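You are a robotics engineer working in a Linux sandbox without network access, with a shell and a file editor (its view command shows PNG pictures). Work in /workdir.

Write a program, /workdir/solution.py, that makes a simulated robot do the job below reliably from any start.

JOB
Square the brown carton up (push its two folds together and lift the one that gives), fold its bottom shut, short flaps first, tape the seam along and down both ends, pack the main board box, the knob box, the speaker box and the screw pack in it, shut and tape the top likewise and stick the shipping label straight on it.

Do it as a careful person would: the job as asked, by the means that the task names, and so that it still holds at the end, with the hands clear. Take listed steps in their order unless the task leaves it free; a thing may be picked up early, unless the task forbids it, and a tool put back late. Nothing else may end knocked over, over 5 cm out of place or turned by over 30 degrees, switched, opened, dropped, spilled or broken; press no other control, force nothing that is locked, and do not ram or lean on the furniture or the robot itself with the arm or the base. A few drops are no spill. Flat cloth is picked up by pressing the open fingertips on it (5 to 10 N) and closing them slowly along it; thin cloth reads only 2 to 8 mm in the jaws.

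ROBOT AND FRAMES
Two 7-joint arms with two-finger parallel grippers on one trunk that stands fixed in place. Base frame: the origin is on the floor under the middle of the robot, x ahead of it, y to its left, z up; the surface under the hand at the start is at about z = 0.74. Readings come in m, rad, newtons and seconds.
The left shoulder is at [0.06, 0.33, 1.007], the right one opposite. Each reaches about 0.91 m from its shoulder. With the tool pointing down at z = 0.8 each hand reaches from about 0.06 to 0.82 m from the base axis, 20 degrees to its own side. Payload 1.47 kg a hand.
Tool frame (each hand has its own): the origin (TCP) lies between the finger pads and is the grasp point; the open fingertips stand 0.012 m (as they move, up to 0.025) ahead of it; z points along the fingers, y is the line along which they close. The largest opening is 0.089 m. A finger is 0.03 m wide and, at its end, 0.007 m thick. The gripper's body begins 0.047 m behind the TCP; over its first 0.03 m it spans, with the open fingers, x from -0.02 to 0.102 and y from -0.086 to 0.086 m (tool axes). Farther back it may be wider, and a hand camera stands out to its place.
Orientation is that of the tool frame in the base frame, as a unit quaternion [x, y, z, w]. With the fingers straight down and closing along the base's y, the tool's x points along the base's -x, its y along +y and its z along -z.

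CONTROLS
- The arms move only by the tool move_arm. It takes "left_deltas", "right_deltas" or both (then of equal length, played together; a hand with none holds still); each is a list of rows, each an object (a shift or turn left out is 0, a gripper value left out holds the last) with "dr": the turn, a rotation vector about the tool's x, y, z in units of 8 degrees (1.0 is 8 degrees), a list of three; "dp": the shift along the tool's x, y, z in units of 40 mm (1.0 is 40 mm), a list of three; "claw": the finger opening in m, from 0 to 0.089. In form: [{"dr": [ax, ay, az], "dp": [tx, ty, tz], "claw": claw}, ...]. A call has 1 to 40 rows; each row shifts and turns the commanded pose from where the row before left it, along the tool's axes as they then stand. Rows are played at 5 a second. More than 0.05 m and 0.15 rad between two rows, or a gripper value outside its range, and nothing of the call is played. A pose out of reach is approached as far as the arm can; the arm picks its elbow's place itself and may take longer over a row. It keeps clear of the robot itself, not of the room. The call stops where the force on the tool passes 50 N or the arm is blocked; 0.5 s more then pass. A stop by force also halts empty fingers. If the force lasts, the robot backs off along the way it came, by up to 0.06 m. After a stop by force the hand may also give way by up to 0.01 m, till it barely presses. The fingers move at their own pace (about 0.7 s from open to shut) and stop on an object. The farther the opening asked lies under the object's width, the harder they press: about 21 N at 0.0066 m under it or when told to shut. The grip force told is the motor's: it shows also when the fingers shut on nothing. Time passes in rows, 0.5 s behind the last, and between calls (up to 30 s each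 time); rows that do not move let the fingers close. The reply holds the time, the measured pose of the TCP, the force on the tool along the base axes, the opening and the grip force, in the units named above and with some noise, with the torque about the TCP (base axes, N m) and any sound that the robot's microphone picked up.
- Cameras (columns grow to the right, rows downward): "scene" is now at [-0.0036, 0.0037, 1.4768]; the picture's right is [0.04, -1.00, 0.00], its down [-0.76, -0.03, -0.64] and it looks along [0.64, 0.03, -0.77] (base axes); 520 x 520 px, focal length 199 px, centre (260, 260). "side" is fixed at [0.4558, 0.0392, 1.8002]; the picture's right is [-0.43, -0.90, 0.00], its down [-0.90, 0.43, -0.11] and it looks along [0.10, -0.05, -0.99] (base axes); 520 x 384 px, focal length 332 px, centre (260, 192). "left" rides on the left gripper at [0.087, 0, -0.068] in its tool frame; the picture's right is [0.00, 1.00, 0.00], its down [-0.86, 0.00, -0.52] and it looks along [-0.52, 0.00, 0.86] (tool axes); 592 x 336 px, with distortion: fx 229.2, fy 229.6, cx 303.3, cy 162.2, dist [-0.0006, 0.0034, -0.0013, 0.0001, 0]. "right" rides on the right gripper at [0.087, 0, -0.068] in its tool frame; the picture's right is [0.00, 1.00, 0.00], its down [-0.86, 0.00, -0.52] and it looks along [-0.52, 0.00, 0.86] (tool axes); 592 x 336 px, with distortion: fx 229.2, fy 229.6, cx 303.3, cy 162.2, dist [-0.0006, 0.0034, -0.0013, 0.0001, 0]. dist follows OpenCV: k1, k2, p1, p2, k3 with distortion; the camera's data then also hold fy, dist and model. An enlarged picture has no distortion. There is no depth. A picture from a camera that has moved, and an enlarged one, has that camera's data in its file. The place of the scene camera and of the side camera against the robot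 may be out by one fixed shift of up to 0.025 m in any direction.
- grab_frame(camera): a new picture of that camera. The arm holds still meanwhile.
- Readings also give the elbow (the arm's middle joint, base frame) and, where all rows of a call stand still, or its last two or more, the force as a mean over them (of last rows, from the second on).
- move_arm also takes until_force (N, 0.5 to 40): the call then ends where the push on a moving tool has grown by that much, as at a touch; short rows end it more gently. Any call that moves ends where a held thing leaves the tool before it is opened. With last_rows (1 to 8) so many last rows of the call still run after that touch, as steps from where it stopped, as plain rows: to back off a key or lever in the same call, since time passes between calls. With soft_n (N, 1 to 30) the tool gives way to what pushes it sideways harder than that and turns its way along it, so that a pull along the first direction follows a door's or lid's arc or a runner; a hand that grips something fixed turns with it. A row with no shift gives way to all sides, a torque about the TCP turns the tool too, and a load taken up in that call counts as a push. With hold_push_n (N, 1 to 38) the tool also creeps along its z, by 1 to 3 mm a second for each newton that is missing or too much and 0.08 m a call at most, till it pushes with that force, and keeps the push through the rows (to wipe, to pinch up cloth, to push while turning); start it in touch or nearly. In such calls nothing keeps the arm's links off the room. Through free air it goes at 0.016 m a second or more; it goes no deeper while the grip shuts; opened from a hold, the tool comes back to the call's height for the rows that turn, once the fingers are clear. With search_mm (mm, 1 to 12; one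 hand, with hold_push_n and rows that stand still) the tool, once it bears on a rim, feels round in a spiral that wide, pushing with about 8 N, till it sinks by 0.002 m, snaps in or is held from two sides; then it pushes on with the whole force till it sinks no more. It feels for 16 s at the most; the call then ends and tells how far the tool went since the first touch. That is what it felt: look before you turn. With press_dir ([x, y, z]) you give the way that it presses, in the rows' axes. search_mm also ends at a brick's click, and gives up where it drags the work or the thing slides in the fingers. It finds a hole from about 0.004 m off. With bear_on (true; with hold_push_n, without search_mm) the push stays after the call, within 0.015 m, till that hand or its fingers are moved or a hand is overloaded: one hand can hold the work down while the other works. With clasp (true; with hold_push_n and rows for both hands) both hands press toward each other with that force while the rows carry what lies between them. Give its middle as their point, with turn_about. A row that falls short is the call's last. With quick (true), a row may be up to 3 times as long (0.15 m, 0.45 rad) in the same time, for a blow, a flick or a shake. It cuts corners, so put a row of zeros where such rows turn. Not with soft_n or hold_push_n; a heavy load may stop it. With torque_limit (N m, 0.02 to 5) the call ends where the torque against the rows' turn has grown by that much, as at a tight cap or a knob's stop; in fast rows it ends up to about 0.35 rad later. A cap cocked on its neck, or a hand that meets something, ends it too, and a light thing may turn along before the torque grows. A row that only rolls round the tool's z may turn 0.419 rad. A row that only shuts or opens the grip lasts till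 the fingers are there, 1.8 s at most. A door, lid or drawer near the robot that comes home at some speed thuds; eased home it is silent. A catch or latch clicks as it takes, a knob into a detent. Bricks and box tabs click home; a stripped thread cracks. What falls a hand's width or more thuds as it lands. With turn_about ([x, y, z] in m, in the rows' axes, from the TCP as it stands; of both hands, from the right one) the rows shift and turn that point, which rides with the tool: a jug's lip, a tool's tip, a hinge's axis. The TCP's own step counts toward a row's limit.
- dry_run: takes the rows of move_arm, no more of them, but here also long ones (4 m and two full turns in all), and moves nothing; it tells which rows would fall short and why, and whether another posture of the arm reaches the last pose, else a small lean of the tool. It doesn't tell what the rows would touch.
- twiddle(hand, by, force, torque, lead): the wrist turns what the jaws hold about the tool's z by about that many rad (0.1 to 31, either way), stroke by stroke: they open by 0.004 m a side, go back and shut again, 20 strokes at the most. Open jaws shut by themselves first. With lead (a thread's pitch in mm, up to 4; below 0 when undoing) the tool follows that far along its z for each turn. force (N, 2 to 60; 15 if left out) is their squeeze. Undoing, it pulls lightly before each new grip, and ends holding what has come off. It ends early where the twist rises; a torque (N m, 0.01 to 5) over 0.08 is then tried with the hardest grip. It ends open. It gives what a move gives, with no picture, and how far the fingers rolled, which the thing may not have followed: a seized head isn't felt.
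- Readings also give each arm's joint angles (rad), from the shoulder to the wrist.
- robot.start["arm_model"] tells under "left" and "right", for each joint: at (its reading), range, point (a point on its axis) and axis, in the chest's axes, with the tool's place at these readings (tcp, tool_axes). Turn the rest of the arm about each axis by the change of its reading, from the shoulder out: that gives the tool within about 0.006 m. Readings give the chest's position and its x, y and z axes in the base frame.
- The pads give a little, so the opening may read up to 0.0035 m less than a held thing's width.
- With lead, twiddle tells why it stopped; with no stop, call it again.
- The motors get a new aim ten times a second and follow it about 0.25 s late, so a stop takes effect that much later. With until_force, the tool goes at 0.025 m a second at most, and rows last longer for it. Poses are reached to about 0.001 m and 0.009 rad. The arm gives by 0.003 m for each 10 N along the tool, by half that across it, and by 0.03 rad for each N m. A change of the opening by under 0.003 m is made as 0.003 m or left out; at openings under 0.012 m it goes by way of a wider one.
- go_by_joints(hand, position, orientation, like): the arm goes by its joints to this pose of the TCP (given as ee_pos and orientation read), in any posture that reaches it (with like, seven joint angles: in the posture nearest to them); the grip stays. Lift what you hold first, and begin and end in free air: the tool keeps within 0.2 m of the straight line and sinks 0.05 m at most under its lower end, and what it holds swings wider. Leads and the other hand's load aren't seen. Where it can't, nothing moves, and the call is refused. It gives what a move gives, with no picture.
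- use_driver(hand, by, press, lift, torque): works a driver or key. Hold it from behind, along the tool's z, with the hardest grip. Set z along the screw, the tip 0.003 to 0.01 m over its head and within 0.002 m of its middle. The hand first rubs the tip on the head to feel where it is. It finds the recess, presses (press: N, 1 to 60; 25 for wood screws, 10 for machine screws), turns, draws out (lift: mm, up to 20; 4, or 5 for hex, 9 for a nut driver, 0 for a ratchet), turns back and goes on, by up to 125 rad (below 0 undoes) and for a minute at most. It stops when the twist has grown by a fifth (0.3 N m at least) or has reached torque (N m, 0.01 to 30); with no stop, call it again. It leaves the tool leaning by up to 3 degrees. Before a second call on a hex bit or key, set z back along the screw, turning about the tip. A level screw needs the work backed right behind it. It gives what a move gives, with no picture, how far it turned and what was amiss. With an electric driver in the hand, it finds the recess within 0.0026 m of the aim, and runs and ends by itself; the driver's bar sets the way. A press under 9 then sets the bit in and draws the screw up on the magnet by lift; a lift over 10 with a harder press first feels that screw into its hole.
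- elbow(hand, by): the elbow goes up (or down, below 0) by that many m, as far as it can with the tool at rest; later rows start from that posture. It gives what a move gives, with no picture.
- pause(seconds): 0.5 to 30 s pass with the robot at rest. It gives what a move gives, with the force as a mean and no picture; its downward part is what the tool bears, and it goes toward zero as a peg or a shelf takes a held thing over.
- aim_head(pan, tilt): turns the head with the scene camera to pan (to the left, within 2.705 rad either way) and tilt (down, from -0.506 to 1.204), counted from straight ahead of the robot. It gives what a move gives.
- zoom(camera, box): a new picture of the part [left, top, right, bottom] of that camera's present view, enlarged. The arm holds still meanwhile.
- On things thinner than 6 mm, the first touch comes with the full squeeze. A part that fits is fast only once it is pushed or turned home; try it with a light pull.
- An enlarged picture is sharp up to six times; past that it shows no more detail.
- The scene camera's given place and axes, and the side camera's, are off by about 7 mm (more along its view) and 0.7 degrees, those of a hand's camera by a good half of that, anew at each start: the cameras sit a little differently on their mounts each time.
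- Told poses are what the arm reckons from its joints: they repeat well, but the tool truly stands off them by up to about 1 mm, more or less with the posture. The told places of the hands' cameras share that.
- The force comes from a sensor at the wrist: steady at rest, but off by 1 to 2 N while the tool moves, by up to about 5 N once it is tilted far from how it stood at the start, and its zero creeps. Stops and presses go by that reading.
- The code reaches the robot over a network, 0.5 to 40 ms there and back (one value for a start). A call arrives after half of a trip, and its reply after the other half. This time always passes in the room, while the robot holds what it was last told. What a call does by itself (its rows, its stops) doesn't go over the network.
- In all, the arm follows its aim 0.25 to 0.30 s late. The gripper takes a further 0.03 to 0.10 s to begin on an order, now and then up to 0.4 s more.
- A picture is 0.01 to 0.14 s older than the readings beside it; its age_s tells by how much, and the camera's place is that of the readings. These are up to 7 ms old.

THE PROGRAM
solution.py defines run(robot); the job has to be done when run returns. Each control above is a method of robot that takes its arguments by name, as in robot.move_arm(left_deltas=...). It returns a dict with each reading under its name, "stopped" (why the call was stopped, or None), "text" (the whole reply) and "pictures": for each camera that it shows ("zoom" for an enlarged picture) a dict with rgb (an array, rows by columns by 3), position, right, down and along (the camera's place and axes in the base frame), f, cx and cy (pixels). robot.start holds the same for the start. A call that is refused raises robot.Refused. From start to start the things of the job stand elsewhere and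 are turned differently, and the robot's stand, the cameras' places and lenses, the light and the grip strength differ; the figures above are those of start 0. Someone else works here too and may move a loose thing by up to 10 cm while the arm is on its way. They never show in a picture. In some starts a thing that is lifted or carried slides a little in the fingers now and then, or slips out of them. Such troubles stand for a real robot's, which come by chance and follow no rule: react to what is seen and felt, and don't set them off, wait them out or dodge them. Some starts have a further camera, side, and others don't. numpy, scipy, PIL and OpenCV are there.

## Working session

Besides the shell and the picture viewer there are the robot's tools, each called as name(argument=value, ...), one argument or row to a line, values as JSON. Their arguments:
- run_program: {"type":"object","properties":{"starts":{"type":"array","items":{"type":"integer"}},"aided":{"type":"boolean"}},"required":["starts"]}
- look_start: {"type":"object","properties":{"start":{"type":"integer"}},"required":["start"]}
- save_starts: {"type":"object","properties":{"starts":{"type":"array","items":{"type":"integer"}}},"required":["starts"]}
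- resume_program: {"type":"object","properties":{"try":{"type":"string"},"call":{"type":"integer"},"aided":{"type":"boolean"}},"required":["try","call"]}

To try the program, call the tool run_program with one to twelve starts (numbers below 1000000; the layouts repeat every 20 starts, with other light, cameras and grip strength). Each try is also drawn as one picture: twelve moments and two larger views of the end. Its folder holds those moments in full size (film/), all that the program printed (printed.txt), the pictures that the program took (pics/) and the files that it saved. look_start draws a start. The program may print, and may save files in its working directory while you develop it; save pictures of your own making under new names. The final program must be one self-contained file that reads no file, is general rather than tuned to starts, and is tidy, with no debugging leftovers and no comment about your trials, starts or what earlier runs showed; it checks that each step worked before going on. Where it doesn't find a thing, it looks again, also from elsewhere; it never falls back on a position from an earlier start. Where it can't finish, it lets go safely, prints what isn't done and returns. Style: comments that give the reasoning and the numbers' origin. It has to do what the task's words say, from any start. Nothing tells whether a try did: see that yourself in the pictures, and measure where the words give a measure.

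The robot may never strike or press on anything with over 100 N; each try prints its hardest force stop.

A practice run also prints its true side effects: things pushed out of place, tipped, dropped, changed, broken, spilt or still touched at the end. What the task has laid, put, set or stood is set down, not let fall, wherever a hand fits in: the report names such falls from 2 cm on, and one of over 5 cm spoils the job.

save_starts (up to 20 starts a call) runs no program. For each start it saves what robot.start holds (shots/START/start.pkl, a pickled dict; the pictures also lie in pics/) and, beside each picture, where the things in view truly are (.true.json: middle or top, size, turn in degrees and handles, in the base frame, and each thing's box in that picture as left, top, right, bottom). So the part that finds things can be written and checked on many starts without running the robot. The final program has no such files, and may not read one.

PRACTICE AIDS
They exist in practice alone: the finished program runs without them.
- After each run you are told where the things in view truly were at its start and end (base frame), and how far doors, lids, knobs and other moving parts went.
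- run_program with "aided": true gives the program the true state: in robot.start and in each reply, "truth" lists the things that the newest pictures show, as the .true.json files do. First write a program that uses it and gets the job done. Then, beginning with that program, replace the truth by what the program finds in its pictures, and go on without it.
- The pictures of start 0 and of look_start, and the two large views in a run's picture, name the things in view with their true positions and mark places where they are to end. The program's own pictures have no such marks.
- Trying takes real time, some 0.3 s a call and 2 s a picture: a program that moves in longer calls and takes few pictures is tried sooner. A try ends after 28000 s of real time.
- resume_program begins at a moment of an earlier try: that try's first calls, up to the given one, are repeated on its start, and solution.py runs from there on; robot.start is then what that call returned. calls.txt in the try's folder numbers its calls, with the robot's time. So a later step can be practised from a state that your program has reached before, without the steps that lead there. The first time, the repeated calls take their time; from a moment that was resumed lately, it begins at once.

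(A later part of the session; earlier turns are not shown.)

```bash
cd /workdir; ls; ls src; wc -l src/p?.py
```

```text
dev
layouts.txt
pics
runs
shots
solution.py
src
start0
c1.py
c2.py
dbg.py
devlog.py
drops.py
dv.sh
dx.sh
ed.py
gv.py
hub.py
hub2.py
jl.py
k5.py
k6.py
layouts.pkl
mf.py
mk.sh
mm.py
mock.py
p1.py
p1_v4.py
p2.py
p2_v2.py
p2_v5.py
p2_v6.py
p3.py
p3_v4.py
p3_v6.py
p4.py
p4_v6.py
p5.py
p5_v1.py
p5_v2.py
p5_v3.py
p5_v4.py
p5_v5.py
p5_v6.py
p6.py
rp.sh
sh.py
sm.sh
t1.py
t2.py
v1.py
v10.py
v2.py
v3.py
v4.py
v5.py
v6.py
v7.py
v8.py
v9.py
vload.py
x1.py
x2.py
x3.py
   161 src/p1.py
   321 src/p2.py
   302 src/p3.py
   162 src/p4.py
   990 src/p5.py
    18 src/p6.py
  1954 total
```

```bash
cd /workdir/src; cat mock.py
```

```text
# dry run of the job with a kinematic robot and a scene that always confirms the program's expectation
import sys, pickle, time, traceback, builtins
for f in 'p1 p2 p3 p4 p5 p6'.split(): exec(compile(open(f + '.py').read().replace('for _ in range(5):\n            try', 'for _ in range(2):\n            try'), f + '.py', 'exec'))
np.set_printoptions(precision=3, suppress=True, linewidth=200)
L = pickle.load(open('layouts.pkl', 'rb'))
EDGE = [.43, .43, .38, .26, .42, .32, .38, .43, .32, .32, .32, .33, .32, .2, .43, .22, .31, .37, .37, .32]
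VERBOSE = '-v' in sys.argv
def out(*a): builtins.print(*a, flush=True)
def print(*a, **k):
    if a and str(a[0]).startswith(('Trouble', 'The ', 'Not done')): out('  ', *a)
def where():
    fr = [f for f in traceback.extract_stack() if f.filename == 'p5.py']
    return '/'.join('%s:%d' % (f.name, f.lineno) for f in fr if f.name != '<lambda>')
def expect(c, trouble):
    if not c and not any(w in trouble for w in ('felt', 'do not meet', 'does not meet', 'not where they', 'not cut', 'did not get down', 'missed', 'does not bear', 'straight on', 'not meet the')):
        raise Stuck(trouble + ' @' + where())
class Fake:
    class Refused(Exception): pass
    def __init__(s, n):
        s.start = pickle.load(open('../shots/%d/start.pkl' % n, 'rb')); b = Bot(s); s.arms = b.arms
        s.q = {h: b.joints(h) for h in HANDS}; s.cmd = {h: s.fk(h) for h in HANDS}; s.w = {h: 0.089 for h in HANDS}; s.t = 0; s.calls = 0
        for h in HANDS:
            s.start[h + '_ee_pos'] = s.cmd[h].p; s.start[h + '_orientation'] = Rotation.from_matrix(s.cmd[h].R).as_quat()
        s.notes = {}; s.job = None; s.jumps = s.spins = 0
    def fk(s, h):
        p, R, _, _ = s.arms[h].forward(s.q[h]); return Pose(p[0], R[0])
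    def reply(s, text=''):
        s.calls += 1
        r = {'stopped': None, 'text': text, 'clock': s.t}
        for h in HANDS:
            p = s.fk(h)
            r.update({h + '_ee_pos': p.p, h + '_orientation': Rotation.from_matrix(p.R).as_quat(), h + '_contact_force': [0, 0, 0],
                      h + '_gripper_width': s.w[h], h + '_joint angles': s.q[h][0]})
        return r
    def note(s, kind, v):
        k = (kind, where().split(':')[0] if not VERBOSE else where())
        if k not in s.notes or v < s.notes[k][0]: s.notes[k] = (v, where())
    def watch(s):
        links = {h: s.arms[h].links(s.q[h])[0] for h in HANDS}
        g = np.linalg.norm(links['left'][:, None] - links['right'], axis=2).min()
        if g < 0.135: s.note('arm-arm', g)
        b = s.job.bot
        for h in HANDS:
            a = s.arms[h]; m = np.minimum(s.q[h] - a.low, a.high - s.q[h]).min()
            if m < 0.08: s.note('limit ' + h, m)
            pts = s.fk(h).carries(hand_outline(s.w[h]))
            for name, sol in b.solids.items():
                if name == 'carton': continue
                d = min(x.distance(pts).min() for x in sol)
                if d < 0.004 and not any(w in where() for w in ('take', 'set_down', 'draw_out')) and not (name == 'label' and 'peel' in where()): s.note('hand %s %s' % (h, name), d)
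                if h in b.held and b.held[h].name != name:
                    d = min(x.distance(s.fk(h).then(b.held[h].grasp.inverse()).carries(b.held[h].corners)).min() for x in sol)
                    if d < 0.004: s.note('load %s %s' % (h, name), d)
            for name, sol in b.solids.items():
                d = clearance(links[h][:-2], sol).min()
                if d < 0.06 and not (name == "carton" and d > 0.025): s.note('links %s %s' % (h, name), d)
            if pts[:, 2].min() < TABLE - 0.001 and 'set_down' not in where() and 'square' not in where(): s.note('table ' + h, pts[:, 2].min() - TABLE)
        d = np.linalg.norm(s.fk('left').carries(b.outline('left'))[:, None] - s.fk('right').carries(b.outline('right')), axis=2).min()
        if d < 0.02: s.note('hand-hand', d)
    def move_arm(s, until_force=None, hold_push_n=None, bear_on=None, press_dir=None, **D):
        D = {k[:-7]: v for k, v in D.items()}
        assert len({len(v) for v in D.values()}) == 1 and 1 <= len(next(iter(D.values()))) <= 40
        for i in range(len(next(iter(D.values())))):
            for h, rows in D.items():
                r = rows[i]; dp = np.array(r['dp']) * 0.04; dr = np.array(r['dr']) * math.radians(8)
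                assert np.linalg.norm(dp) <= 0.05 and np.linalg.norm(dr) <= 0.15, (dp, dr)
                s.cmd[h] = s.cmd[h].then(Pose(dp, Rotation.from_rotvec(dr).as_matrix()))
                if 'claw' in r:
                    assert 0 <= r['claw'] <= 0.089
                    s.w[h] = r['claw']
                    fr = sys._getframe()
                    while fr and fr.f_code.co_name != 'take': fr = fr.f_back
                    if fr and r['claw'] == 0: s.w[h] = fr.f_locals['width']
                    elif r['claw'] == 0 and 'turn_gun_over' in where(): s.w[h] = HANDLE
                    elif r['claw'] == 0 and 'peel_label' in where(): s.w[h] = PAPER_THIN
                for _ in range(4):
                    s.q[h], e, _ = s.arms[h].step(s.q[h], s.cmd[h]); s.q[h] = np.clip(s.q[h], s.arms[h].low, s.arms[h].high)
                if e[0] > 0.004:
                    s.cmd[h] = s.fk(h); return s.reply(h + ' hand out of reach @' + where())
            s.t += 0.2; s.watch()
        s.t += 0.5
        return s.reply('heard: snap')
    def go_by_joints(s, hand, position, orientation, like):
        q0 = s.q[hand]; s.jumps += 1
        if np.linalg.norm(s.fk(hand).p - position) < 0.02: s.spins += 1
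        if VERBOSE: out('    joints', hand, np.round(like, 1), where())
        for t in np.linspace(0, 1, 12): s.q[hand] = q0 + (np.array([like]) - q0) * t; s.watch()
        s.cmd[hand] = Pose(vec(*position), Rotation.from_quat(orientation).as_matrix())
        for _ in range(3): s.q[hand], e, _ = s.arms[hand].step(s.q[hand], s.cmd[hand])
        s.t += 4; return s.reply()
    def pause(s, seconds): s.t += seconds; return s.reply()
    def aim_head(s, **k): return s.reply()
def generate(seed):
    rng = np.random.default_rng(seed); U = rng.uniform
    def dense(c):
        lo, hi = c.min(0), c.max(0); return block(np.linspace(lo[0], hi[0], 12), np.linspace(lo[1], hi[1], 12), (0.005,))
    while True:
        dx, dy = U(-0.17, 0.06), U(0, 0.15); e = .37 + dx; l = {}; solids = LEAFLET.solids(Spot(e + 0.465, -0.25, 0)); ok = True
        for k, sh, (x, y, a), (jx, jy, ja), g in (('carton', FLAT, (.54, -.2, 95), (.05, .04, 14), .01), ('gun', GUN, (.61, -.65, 10), (.05, .05, 22), .03), ('shipping label', LABEL, (.69, .04, 0), (.05, .05, 31), .03),
                *[(k, ITEMS[k], p, (.09, .08, 180), .018) for k, p in zip(ITEMS, ((.5, .02, 0), (.48, .13, 0), (.58, .12, 0), (.57, .13, 0)))]):
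            for i in range(40):
                s = Spot(x + dx + U(-jx, jx), y + dy + U(-jy, jy), a + U(-ja, ja))
                if k in ITEMS and (i > 8 or U() < 0.04): s = Spot(U(e, .82), U(-.15, .38), s.yaw)
                pts = s.pose.carries(dense(sh.corners))
                if pts[:, 0].min() > e + (0.0 if k == 'carton' else 0.015) - 0.03 * (k == 'carton') and (k == 'gun' or math.hypot(s.x, s.y) < .81) and min(q.distance(pts).min() for q in solids) > g: break
            else: ok = False; break
            l[k] = tuple(s); solids += sh.solids(s)
        if ok: return l, e
def survey(self):
    n = self.bot.robot.n; l = L[n]; e = EDGE[n]
    if '-g' in sys.argv: l, e = generate(self.bot.robot.seed); out('   e=%.2f' % e, ' '.join('%s(%.2f %.2f %.0f)' % (k[:2], *v) for k, v in l.items()))
    self.bot.park(*HANDS)
    self.table = np.float32([[e, -0.75], [e + 0.7, -0.75], [e + 0.7, 0.45], [e, 0.45]]).reshape(-1, 1, 2)
    self.note('carton', FLAT, Spot(*l['carton'])); self.note('gun', GUN, Spot(*l['gun'])); self.note('label', LABEL, Spot(*l['shipping label']))
    self.note('leaflet', LEAFLET, Spot(e + 0.465, -0.25, 0))
    for k in ITEMS: self.note(k, ITEMS[k], Spot(*l[k]))
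    if '-r' in sys.argv:
        rng = np.random.default_rng(self.bot.robot.seed)
        for k in list(rng.permutation(list(ITEMS)))[:1]:
            k = str(k)
            for _ in range(200):
                s = Spot(*(vec(*l[k][:2]) + heading(rng.uniform(0, 360))[:2] * rng.uniform(0.05, 0.1)), l[k][2] + rng.uniform(-40, 40))
                dense = np.vstack([ITEMS[k].corners * (a, b, 1) for a in (0, .5, 1) for b in (0, 1)])
                if self.margin(s) > 0.05 and math.hypot(s.x, s.y) < .83 and gap(dense, [s.pose], self.bot.obstacles(k)) > 0.012: self.note(k, ITEMS[k], s); break
    spot = self.spots['carton']
    for hand in HANDS:
        for lean, x, back, height in ((31, -1, 0.1, 0.24), (0, 1, 0.08, 0.27)):
            pose = spot.pose.then(Pose(vec(-0.09 + SIDE[hand] * 0.05, back, height), leaning(Y, lean, x * Y))); self.bot.reach(hand, pose.shifted(self.bot.arms[hand].pull(pose.p, 0.64)))
        self.bot.park(hand)
def look(self, name, shape, around, radius, camera='scene', turn=180):
    return self.note(name, shape, around).pose
Scene.look = look
Scene.survey = survey; Scene.look = look; Scene.stands = lambda s, n, *a: True; Scene.view = lambda *a: None; Scene.gun_has_slid = lambda *a: False
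Job.taped = lambda *a: True; moved_by = lambda p: 0; Scene.view_of = lambda *a: type('V', (), {'fit': lambda s, sh, p: (p, 1)})()
def contains(self, name): self.scene.overlook('left', self.scene.spots['carton'], 0.38); return True
Job.contains = contains
_n = [0]
def squeeze(self, across):
    if sys._getframe(1).f_code.co_name != 'push_folds': return 0
    return 14 if 'zero' in sys._getframe(1).f_locals else 0
Job.squeeze = squeeze
_init = Job.__init__
def init(self, robot): _init(self, robot); robot.job = self
Job.__init__ = init
_plan = Bot.plan
_reach = Bot.reach
def reach(self, hand, *path):
    try: _reach(self, hand, *path)
    except Stuck as e: raise Stuck(str(e) + ' @' + where())
    other = HANDS[hand == 'left']
    st = self.arms[hand].strain(self.joints(hand), subdivided(list(path)), self.obstacles(), self.arms[other].links(self.joints(other))[0])[0]
    if st > 2.5: self.robot.note('strain ' + hand, -st)
Bot.reach = reach
_aside = Job.shift
def aside(self, name, least=0.003):
    a = self.scene.spots[name]; r = _aside(self, name); out('   aside', name, least, r, np.round(a, 2), '->', np.round(self.scene.spots[name], 2)); return r
Job.shift = aside
_draw, _press = Job.draw_out, Bot.press
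def press(self, hand, force, slide=0 * X):
    _press(self, hand, force, slide)
    if slide.any():
        job = self.robot.job; name = sys._getframe(1).f_locals['name']; s = job.scene.spots[name]
        job.scene.note(name, job.scene.shapes[name], Spot(s.x + slide[0], s.y + slide[1], s.yaw)); out('   drawn', name, hand, slide, sys._getframe(1).f_locals['lean'])
Bot.press = press
if '-f' in sys.argv:
    def steps(self):
        def flip():
            self.scene.note('carton', standing(UPENDED), self.along); self.gun_home = self.scene.spots['gun']
            for k in ITEMS:
                if self.hinders(ITEMS[k], self.scene.spots[k]): self.bot.solids.pop(k, None)
            g = self.gun_home
            self.scene.note('gun', FLIPPED, Spot(g.x - 0.03, g.y - 0.03, g.yaw + 30)); self.put_gun(g)
        return [('look', self.look_round), ('flip', flip)]
    Job.steps = steps
if '-p' in sys.argv:
    def steps(self):
        def prep():
            self.height = UPRIGHT; self.scene.note('carton', standing(UPRIGHT), self.across)
        return [('look', self.look_round), ('room', self.make_room), ('prep', prep)] + [('pack ' + k, lambda k=k: self.pack(k)) for k in SLOTS]
    Job.steps = steps
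if '-t' in sys.argv:
    def steps(self):
        def prep(height):
            self.height = height; self.scene.note('carton', standing(height), self.along)
            for k in ITEMS: self.bot.solids.pop(k, None)
        return [('look', self.look_round)] + [s for h in (UPENDED, UPRIGHT) for s in (('prep', lambda h=h: prep(h)), ('tape', self.tape), ('put', lambda: self.put_gun(self.gun_home)))]
    Job.steps = steps
if '-l' in sys.argv:
    def steps(self):
        def prep():
            self.height = UPRIGHT; self.scene.note('carton', standing(UPRIGHT, True), self.along)
            for k in ITEMS: self.bot.solids.pop(k, None)
        return [('look', self.look_round), ('prep', prep), ('peel', self.peel_label), ('lay', self.lay_label), ('rub', self.rub_label)]
    Job.steps = steps
for n in [int(a) for a in sys.argv[1:] if a[0] != '-']:
    t0 = time.time(); r = Fake(n % 20); r.n = n % 20; r.seed = n; out('== layout', n)
    try: run(r)
    except Exception: out(traceback.format_exc()[-900:])
    for (k, _), (v, w) in r.notes.items(): out('   %s %.3f %s' % (k, v, w))
    out('   sim %.0f s, %d calls, %d jumps, %d spins, cpu %.0f' % (r.t, r.calls, r.jumps, r.spins, time.time() - t0))
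```

```bash
cd /workdir/src; cat p1.py p2.py
```

```text
"""Squares a flat carton up, shuts and tapes its bottom, packs it, shuts and tapes its top and labels it.

Lengths are in m, angles in degrees (joints in rad), forces in N. Places are in the base frame.
"""
import math
import re
from collections import Counter
from contextlib import suppress
from itertools import islice, product
from typing import NamedTuple

import cv2
import numpy as np
from scipy.optimize import least_squares
from scipy.spatial.transform import Rotation

X, Y, Z = np.eye(3)
TABLE = 0.74
HANDS = ('left', 'right')
SIDE = {'left': 1, 'right': -1}


class Stuck(Exception):
    """A step did not work."""


def expect(condition, trouble):
    if not condition:
        raise Stuck(trouble)


# ---------------------------------------------------------------- geometry

def vec(*values):
    return np.array(values, float)


def unit(v):
    return v / np.linalg.norm(v)


def cs(angle):
    return math.cos(math.radians(angle)), math.sin(math.radians(angle))


def rot(axis, angle):
    return Rotation.from_rotvec(unit(axis) * math.radians(angle)).as_matrix()


def heading(yaw):
    return vec(*cs(yaw), 0)


def wrapped(angle, period=360):
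    return (angle + period / 2) % period - period / 2


def frame(z, x):
    """Tool axes with the fingers along z and the camera's side as near to x as can be."""
    z = unit(z)
    x = unit(x - z * (z @ x))
    return np.column_stack([x, np.cross(z, x), z])


def leaning(side, angle, x):
    """Tool axes that point down, with the wrist leant over toward side."""
    c, s = cs(angle)
    return frame(-Z * c - side * s, x)


def block(xs, ys, zs):
    return np.array([(x, y, z) for x in xs for y in ys for z in zs], float)


class Pose(NamedTuple):
    p: np.ndarray
    R: np.ndarray

    def shifted(self, by):
        return Pose(self.p + by, self.R)

    def raised(self, dz):
        return self.shifted(Z * dz)

    def carries(self, points):
        return self.p + np.asarray(points) @ self.R.T

    def backed(self, by):
        return self.shifted(-by * self.R[:, 2])

    def then(self, local):
        return Pose(self.carries(local.p), self.R @ local.R)

    def inverse(self):
        return Pose(-self.p @ self.R, self.R.T)


def placing(local, point, R):
    """The pose with axes R that brings the tool's point local to point."""
    return Pose(point - R @ vec(*local), R)


def rows_between(a, b, step, turn):
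    angle = np.linalg.norm(Rotation.from_matrix(a.R.T @ b.R).as_rotvec())
    return max(1, math.ceil(np.linalg.norm(b.p - a.p) / step), math.ceil(angle / turn))


def line(a, b, n):
    turn = Rotation.from_matrix(a.R.T @ b.R).as_rotvec()
    return [Pose(a.p + (b.p - a.p) * t, a.R @ Rotation.from_rotvec(turn * t).as_matrix())
            for t in np.arange(1, n + 1) / n]


def subdivided(poses):
    return poses[:1] + [p for a, b in zip(poses, poses[1:]) for p in line(a, b, rows_between(a, b, 0.04, 0.15))]


class Spot(NamedTuple):
    """Where a thing stands on the table and how it is turned."""
    x: float
    y: float
    yaw: float

    @property
    def pose(self):
        return Pose(vec(self.x, self.y, TABLE), rot(Z, self.yaw))

    def gap(self, other):
        return math.dist(self[:2], other[:2])

    def toward(self, other, share):
        return Spot(*(a + (b - a) * share for a, b in zip(self, other)))

    def matches(self, other, distance, angle, period=360):
        return self.gap(other) < distance and abs(wrapped(self.yaw - other.yaw, period)) < angle


class Solid(NamedTuple):
    """A box on the table that the arms keep clear of. It may slope toward its x."""
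    spot: Spot
    size: tuple
    slope: float = 0

    def distance(self, points):
        p, R = self.spot.pose
        x, y, z = np.moveaxis((points - p) @ R, -1, 0)
        over = np.stack([abs(x - self.slope * z) - self.size[0] / 2, abs(y) - self.size[1] / 2, z - self.size[2]], -1)
        return np.linalg.norm(np.maximum(over, 0), axis=-1) + np.minimum(over.max(-1), 0)


def clearance(points, solids):
    """How far each point is from the nearest of the solids and the table."""
    return np.min([points[..., 2] - TABLE] + [s.distance(points) for s in solids], 0)


def gap(outline, poses, solids):
    """How near an outline comes to the solids on its way through the poses."""
    points = np.vstack([pose.carries(outline) for pose in subdivided(list(poses))])
    return min([s.distance(points).min() for s in solids], default=1)


# ---------------------------------------------------------------- arms

def fingertip(opening):
    """How far the fingertips stand ahead of the TCP; they swing forward as they close."""
    return float(np.interp(opening, (0, 0.03, 0.06, 0.089), (0.0243, 0.025, 0.021, 0.012)))


TIP = fingertip(0)


def hand_outline(opening):
    """Points on the outside of a hand, in its tool frame: fingers, knuckles, body, plug and camera."""
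    tip, finger, knuckle = fingertip(opening), opening / 2 + 0.007, 0.05 + 0.4 * opening
    return np.vstack([*[block((-0.015, -0.005, 0.005, 0.015), (-finger - more, finger + more), (tip - back,))
                        for back, more in ((0, 0), (0.015, 0.004), (0.03, 0.007))],
                      block((-0.018, 0.018), (-knuckle, knuckle), (tip - 0.045, tip - 0.07)),
                      block((-0.036, 0, 0.036), (-0.05, 0, 0.05), (-0.045, -0.1, -0.15)),
                      block((-0.058,), (-0.02, 0.02), (-0.075, -0.115)),
                      block((0.07, 0.098), (-0.013, 0.013), (-0.0615,)),
                      block((0.111,), (-0.013, 0.013), (-0.083,))])


# The room that the points along an arm should have, from the upper arm to the wrist.
BERTH = vec(*[0.1] * 8, 0.085, 0.05)


class Arm:
    """The kinematics of one arm. Every method works on a batch of postures."""

    def __init__(self, model, chest):
        self.at = np.array(model['at'])
        self.low, self.high = np.array(model['range']).T
        self.points = chest.carries(model['point'])
        self.axes = np.array([chest.R @ unit(vec(*a)) for a in model['axis']])
        self.tcp = chest.carries(model['tcp'])
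        self.tool = chest.R @ Rotation.from_matrix(np.array(model['tool_axes']).T).as_matrix()
        self.crossers = [np.cross(np.eye(3), a) for a in self.axes]
        self.side = np.sign(self.points[0, 1])

    def forward(self, q):
        R, t = np.tile(np.eye(3), (len(q), 1, 1)), np.zeros((len(q), 3))
        points, axes = np.empty((len(q), 7, 3)), np.empty((len(q), 7, 3))
        for i, turn in enumerate((q - self.at).T[..., None, None]):
            points[:, i], axes[:, i] = R @ self.points[i] + t, R @ self.axes[i]
            K = self.crossers[i]
            R = R @ (np.eye(3) + np.sin(turn) * K + (1 - np.cos(turn)) * (K @ K))
            t = points[:, i] - R @ self.points[i]
        return R @ self.tcp + t, R @ self.tool, points, axes

    def step(self, q, pose, damping=1e-5):
        """One least-motion step toward pose; a radian counts as 0.3 m."""
        p, R, points, axes = self.forward(q)
        error = np.hstack([pose.p - p, 0.3 * Rotation.from_matrix(pose.R @ R.transpose(0, 2, 1)).as_rotvec()])
        Jt = np.concatenate([np.cross(axes, p[:, None] - points), 0.3 * axes], 2)
        JJt = Jt.transpose(0, 2, 1) @ Jt
        dq = (Jt @ np.linalg.solve(JJt + damping * np.eye(6), error[..., None]))[..., 0]
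        q = q + dq * np.minimum(1, 0.4 / (abs(dq).max(1, keepdims=True) + 1e-9))
        return q, np.linalg.norm(error, axis=1), JJt

    def pull(self, point, radius):
        """The level shift that brings a point within radius of the shoulder."""
        way = (point - self.points[1]) * (1, 1, 0)
        return -unit(way) * max(np.linalg.norm(way) - radius, 0)

    def postures(self, pose, count=200):
        """Postures with the elbow up that reach pose, from seeds spread over the joints' middle ranges."""
        spread = np.random.default_rng(0).uniform(-1, 1, (count, 7))
        q = vec(0, 0, 0, 1.7, 0, 1.0, 0) + spread * vec(1.3, 1.0, 1.3, 0.7, 1.8, 1.5, 2.8)
        for _ in range(30):
            q, error, _ = self.step(q, pose, 1e-4)
            q = np.clip(q, self.low, self.high)
        return q[error < 0.002]

    def links(self, q):
        """Points along the links' axes, from the upper arm to the gripper's body."""
        p, R, points, _ = self.forward(q)
        knots = np.stack([points[:, i] for i in (0, 2, 3, 4, 6)] + [p - 0.1 * R[:, :, 2]], 1)
        shares = ((0, .35), (0, .7), (1, 0), (2, 0), (2, .2), (2, .4), (2, .6), (2, .8), (3, 0), (3, .5), (4, 0), (4, 1))
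        return np.stack([knots[:, i] * (1 - t) + knots[:, i + 1] * t for i, t in shares], 1)

    def strain(self, q, path, solids, other):
        """Tracks path as the controller does and scores the worst moment: under 1 is easy, over 4 will fail."""
        worst = np.zeros(len(q))
        for pose in path:
            for _ in range(3):
                q, error, JJt = self.step(q, pose)
            links = self.links(q)
            agility = np.sqrt(np.maximum(np.linalg.eigvalsh(JJt)[:, 0], 0))
            shortfalls = (
                (10, 0.35 - np.minimum(q - self.low, self.high - q).min(1)),                  # joint limits
                (40, 0.06 - agility),                                                         # singular postures
                (300, error - 0.002),                                                         # reach
                (30, 0.2 - np.linalg.norm(links[..., :2], axis=2).min(1)),                    # the trunk
                (30, 0.98 - links[:, 2:5, 2].min(1)),                                         # a hanging elbow
                (60, (BERTH - clearance(links[:, :-2], solids)).max(1)),                      # the room
                (30, 0.2 - np.linalg.norm(links[:, :, None] - other, axis=3).min((1, 2))),    # the other arm
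                (1.5, 1.3 - links[:, 3, 2]), (2, 0.33 - links[:, 3, 1] * self.side))          # elbow high and outside
            worst = np.maximum(worst, sum(weight * np.maximum(lack, 0) for weight, lack in shortfalls))
        return worst


# Here the hands hide nothing on the table from the head, and every joint is near its middle.
PARK = {'left': Pose(vec(0.36, 0.48, 1.1), frame(-Z, X)), 'right': Pose(vec(0.36, -0.48, 1.1), frame(-Z, X))}


class Hold(NamedTuple):
    """What a hand holds. The grasp is the tool's pose in the thing's frame."""
    name: str
    grasp: Pose
    width: float
    corners: np.ndarray
    park: Pose = None    # where the hand waits with it, if not in the usual place


class Bot:
    """Moves the hands by poses in the base frame."""

    def __init__(self, robot):
        self.robot, self.last = robot, robot.start
        chest = Pose(vec(*self.last['chest position']), np.array(self.last['chest axes'], float).T)
        self.arms = {h: Arm(self.last['arm_model'][h], chest) for h in HANDS}
        self.solids = {}    # for each thing, the boxes that it fills
        self.held = {}      # by hand
        self.lost = {}      # for a thing that has slipped out, its pose at that moment
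        self.heard = ''
        # Rows are relative to the commanded pose, which a pressing hand is not at, so it is kept here.
        self.aim = {h: self.pose(h) for h in HANDS}

    def pose(self, hand):
        return Pose(vec(*self.last[hand + '_ee_pos']), Rotation.from_quat(self.last[hand + '_orientation']).as_matrix())

    def force(self, hand):
        return vec(*self.last.get(hand + '_mean force', self.last[hand + '_contact_force']))

    def opening(self, hand):
        return self.last[hand + '_gripper_width']

    def joints(self, hand):
        return np.array([self.last[hand + '_joint angles']], float)

    def sync(self, *hands):
        for hand in hands:
            self.aim[hand] = self.pose(hand)

    def call(self, control, **arguments):
        reply = getattr(self.robot, control)(**arguments)
        self.heard += ' '.join(re.findall(r'heard:.*', reply['text']))
        if 'left_ee_pos' in reply:
            self.last = reply
        for hand, hold in list(self.held.items()):
            if self.opening(hand) < max(hold.width - 0.006, hold.width / 3):
                self.lost[self.held.pop(hand).name] = self.pose(hand).then(hold.grasp.inverse())
                raise Stuck('the %s slipped out of the fingers' % hold.name)
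        return reply

    def play(self, paths, claw=None, **options):
        """Plays up to 40 poses a hand in one call. Returns why it ended early, or None."""
        deltas = {}
        for hand, path in paths.items():
            opening = claw.get(hand) if isinstance(claw, dict) else claw
            deltas[hand + '_deltas'] = [
                {'dp': (a.R.T @ (b.p - a.p) / 0.04).tolist(),
                 'dr': (Rotation.from_matrix(a.R.T @ b.R).as_rotvec() / math.radians(8)).tolist(),
                 **({} if opening is None else {'claw': float(opening)})}
                for a, b in zip([self.aim[hand]] + path, path)]
            self.aim[hand] = path[-1]
        reply = self.call('move_arm', **deltas, **options)
        why = reply['stopped'] or next((t for t in reply['text'].split('\n') if 'out of reach' in t), None)
        if why or 'hold_push_n' in options:
            self.sync(*paths)
        return why

    def rows(self, goals, step, turn):
        """Fills in the way from the present aims through the goals, in step for both hands."""
        paths = {h: [self.aim[h]] for h in goals}
        for poses in zip(*goals.values()):
            n = max(rows_between(paths[h][-1], pose, step, turn) for h, pose in zip(goals, poses))
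            for hand, pose in zip(goals, poses):
                paths[hand] += line(paths[hand][-1], pose, n)
        return {h: path[1:] for h, path in paths.items()}

    def move(self, step=0.045, turn=0.14, rest=0, claw=None, **goals):
        """Moves left, right or both through a pose or a list of poses; rest adds still rows."""
        paths = self.rows({h: [g] if isinstance(g, Pose) else g for h, g in goals.items()}, step, turn)
        paths = {h: path + path[-1:] * rest for h, path in paths.items()}
        stops = 0
        while any(paths.values()):
            why = self.play({h: path[:40] for h, path in paths.items()}, claw)
            if not why:
                paths = {h: path[40:] for h, path in paths.items()}
                continue
            # Fingers that come off a thing they only pressed on end the call as a lost load does; the move goes on.
            stops += 1
            if 'left the tool' not in why or stops > 3:
                raise Stuck('a move ended early: ' + why)
            row = re.search(r'row (\d+)', self.last['text'])
            paths = self.rows({h: path[int(row.group(1)) - 1 if row else 0:] for h, path in paths.items()}, 0.045, 0.14)

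    def grip(self, hand, opening):
        self.play({hand: [self.aim[hand]] * 3}, opening)
        return self.opening(hand)

    def touch(self, hand, goal, force):
        """Moves slowly toward goal; tells whether something stopped the hand."""
        path = self.rows({hand: [goal]}, 0.004, 0.05)[hand]
        return any(self.play({hand: path[i:i + 40]}, until_force=force) for i in range(0, len(path), 40))

    def press(self, hand, force, slide=0 * X):
        """Presses straight down, slides along if told to, and keeps pressing while the other hand works."""
        start = self.aim[hand]
        self.play({hand: [start] * 8 + line(start, start.shifted(slide), int(np.linalg.norm(slide) / 0.005))},
                  hold_push_n=force, bear_on=True, press_dir=(start.R.T @ -Z).tolist())

    def leave(self, **shifts):
        """Backs off from what the hands touch; once they are free, they are where they are aimed."""
        self.move(**{h: self.aim[h].shifted(by) for h, by in shifts.items()}, step=0.03)
        self.sync(*shifts)

    def give_way(self, hand, by):
        """Backs off as far as the arm reaches."""
        with suppress(Stuck):
            self.leave(**{hand: by})
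        self.sync(hand)

    def obstacles(self, *but):
        return [solid for name, solids in self.solids.items() if name not in but for solid in solids]

    def outline(self, hand):
        hold, own = self.held.get(hand), hand_outline(self.opening(hand))
        return np.vstack([own, hold.grasp.inverse().carries(hold.corners)]) if hold else own

    def is_clear(self, hand, poses):
        """Whether the hand passes everything by 2 cm, or at least by as much as at the way's ends."""
        other = HANDS[hand == 'left']
        points = np.array([pose.carries(self.outline(hand)) for pose in poses])
        theirs = self.pose(other).carries(self.outline(other))
        links = self.arms[other].links(self.joints(other))[0]
        gaps = np.min([clearance(points, self.obstacles()).min(1),
                       np.linalg.norm(points[:, :, None] - theirs, axis=3).min((1, 2)) - 0.02,
                       np.linalg.norm(points[:, :, None] - links, axis=3).min((1, 2)) - 0.06], 0)
        return gaps.min() > min(0.02, gaps[0] - 0.003, gaps[-1] - 0.003)

    def plan(self, hand, path):
        """The postures at the start of path, best first, with their strains."""
        arm, other = self.arms[hand], HANDS[hand == 'left']
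        starts = arm.postures(path[0])
        if not len(starts):
            return starts, np.array([np.inf])
        strains = arm.strain(starts, subdivided(path), self.obstacles(), self.arms[other].links(self.joints(other))[0])
        order = np.argsort(strains + 0.08 * abs(starts - self.joints(hand)).max(1))
        return starts[order], strains[order]

    def can_swing(self, hand, q):
        """Whether the even turn of all joints to posture q is clear. If it takes the tool far off the straight line,
        go_by_joints takes a way of its own instead, which is safe only on the spot where the hand parks."""
        arm, now, other = self.arms[hand], self.joints(hand), HANDS[hand == 'left']
        swing = now + (q - now) * np.linspace(0, 1, 25)[:, None]
        (p, R, _, _), links = arm.forward(swing), arm.links(swing)
        stray = np.linalg.norm(p[:, None] - np.linspace(p[0], p[-1], 25), axis=2).min(1).max()
        even = stray < 0.19 and p[:, 2].min() > p[[0, -1], 2].min() - 0.045
        return ((even or abs(p[[0, -1]] - PARK[hand].p).max() < 0.02) and self.is_clear(hand, list(map(Pose, p, R)))
                and (clearance(links[:, :-2], self.obstacles()) > 0.75 * BERTH).all()
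                and np.linalg.norm(links[:, :, None] - self.arms[other].links(self.joints(other))[0], axis=3).min() > 0.14)

    def routes(self, hand, path, most, slack=0.3):
        """Ways to the start of path that leave the arm fit for the rest: None to go straight, or a posture to swing to."""
        arm, other = self.arms[hand], HANDS[hand == 'left']
        starts, strains = self.plan(hand, path)
        if strains[0] > most:
            return
        straight = subdivided([self.pose(hand), path[0]])
        strain = arm.strain(self.joints(hand), straight[1:] + subdivided(path), self.obstacles(),
                            self.arms[other].links(self.joints(other))[0])[0]
        if strain < np.clip(strains[0] + slack, 2.2 * (hand in self.held), 4) and self.is_clear(hand, straight):
            yield None
        distinct = {tuple(q // 0.15): q for q in starts[strains < strains[0] + slack + 0.3]}
        yield from islice((q for q in distinct.values() if self.can_swing(hand, q)), 8)

    def is_easy(self, hand, path, most=2):
        """Whether the hand can get to the start of path from where it is, and follow it."""
        return self.plan(hand, path)[1].min() < most and any(
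            True for lead in ([], [path[0].raised(0.1)]) for _ in self.routes(hand, lead + path, most))

    def transit(self, hand, path, most=3, slack=0.3):
        for q in self.routes(hand, path, most, slack):
            if q is None:
                self.move(**{hand: path[0]}, rest=1)
                self.sync(hand)    # a small error in the turn that the rows start from adds up over a long way
                return True
            with suppress(self.robot.Refused):
                reply = self.call('go_by_joints', hand=hand, position=path[0].p.tolist(), like=q.tolist(),
                                  orientation=Rotation.from_matrix(path[0].R).as_quat().tolist())
                self.sync(hand)
                if reply['stopped'] and 'left the tool' not in reply['stopped']:
                    raise Stuck('the %s arm was stopped: %s' % (hand, reply['stopped']))
                return True
        return False

    def reach(self, hand, *path):
        """Brings a free hand to the first pose, in a posture from which it can follow the others.
        Where there is no direct way, it leaves and arrives higher up, or goes by its parking place."""
        self.sync(hand)
        now, goal, home, least = self.pose(hand), path[0], PARK[hand], self.plan(hand, list(path))[1][0]
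        expect(least < np.inf, 'the %s hand does not reach that far' % hand)
        leads = [[], [goal.raised(0.1)], [Pose(home.p, goal.R), goal.raised(0.05)]]
        for via in (now, now.raised(0.1), Pose(home.p, now.R), home):
            for lead in leads if via is now or self.transit(hand, [via]) else ():
                if self.is_clear(hand, subdivided(lead + [goal])) and self.transit(hand, [*lead, *path], max(least + 0.5, 2)):
                    if lead:
                        self.move(**{hand: lead[1:] + [goal]}, rest=1)
                        self.sync(hand)
                    return
        expect(self.transit(hand, list(path), 4, slack=1.5), 'the %s hand finds no clear way' % hand)

    def park(self, *hands):
        for hand in hands:
            goal = hand in self.held and self.held[hand].park or PARK[hand]
            if rows_between(self.pose(hand), goal, 0.01, 0.05) > 1:
                self.reach(hand, goal)
```

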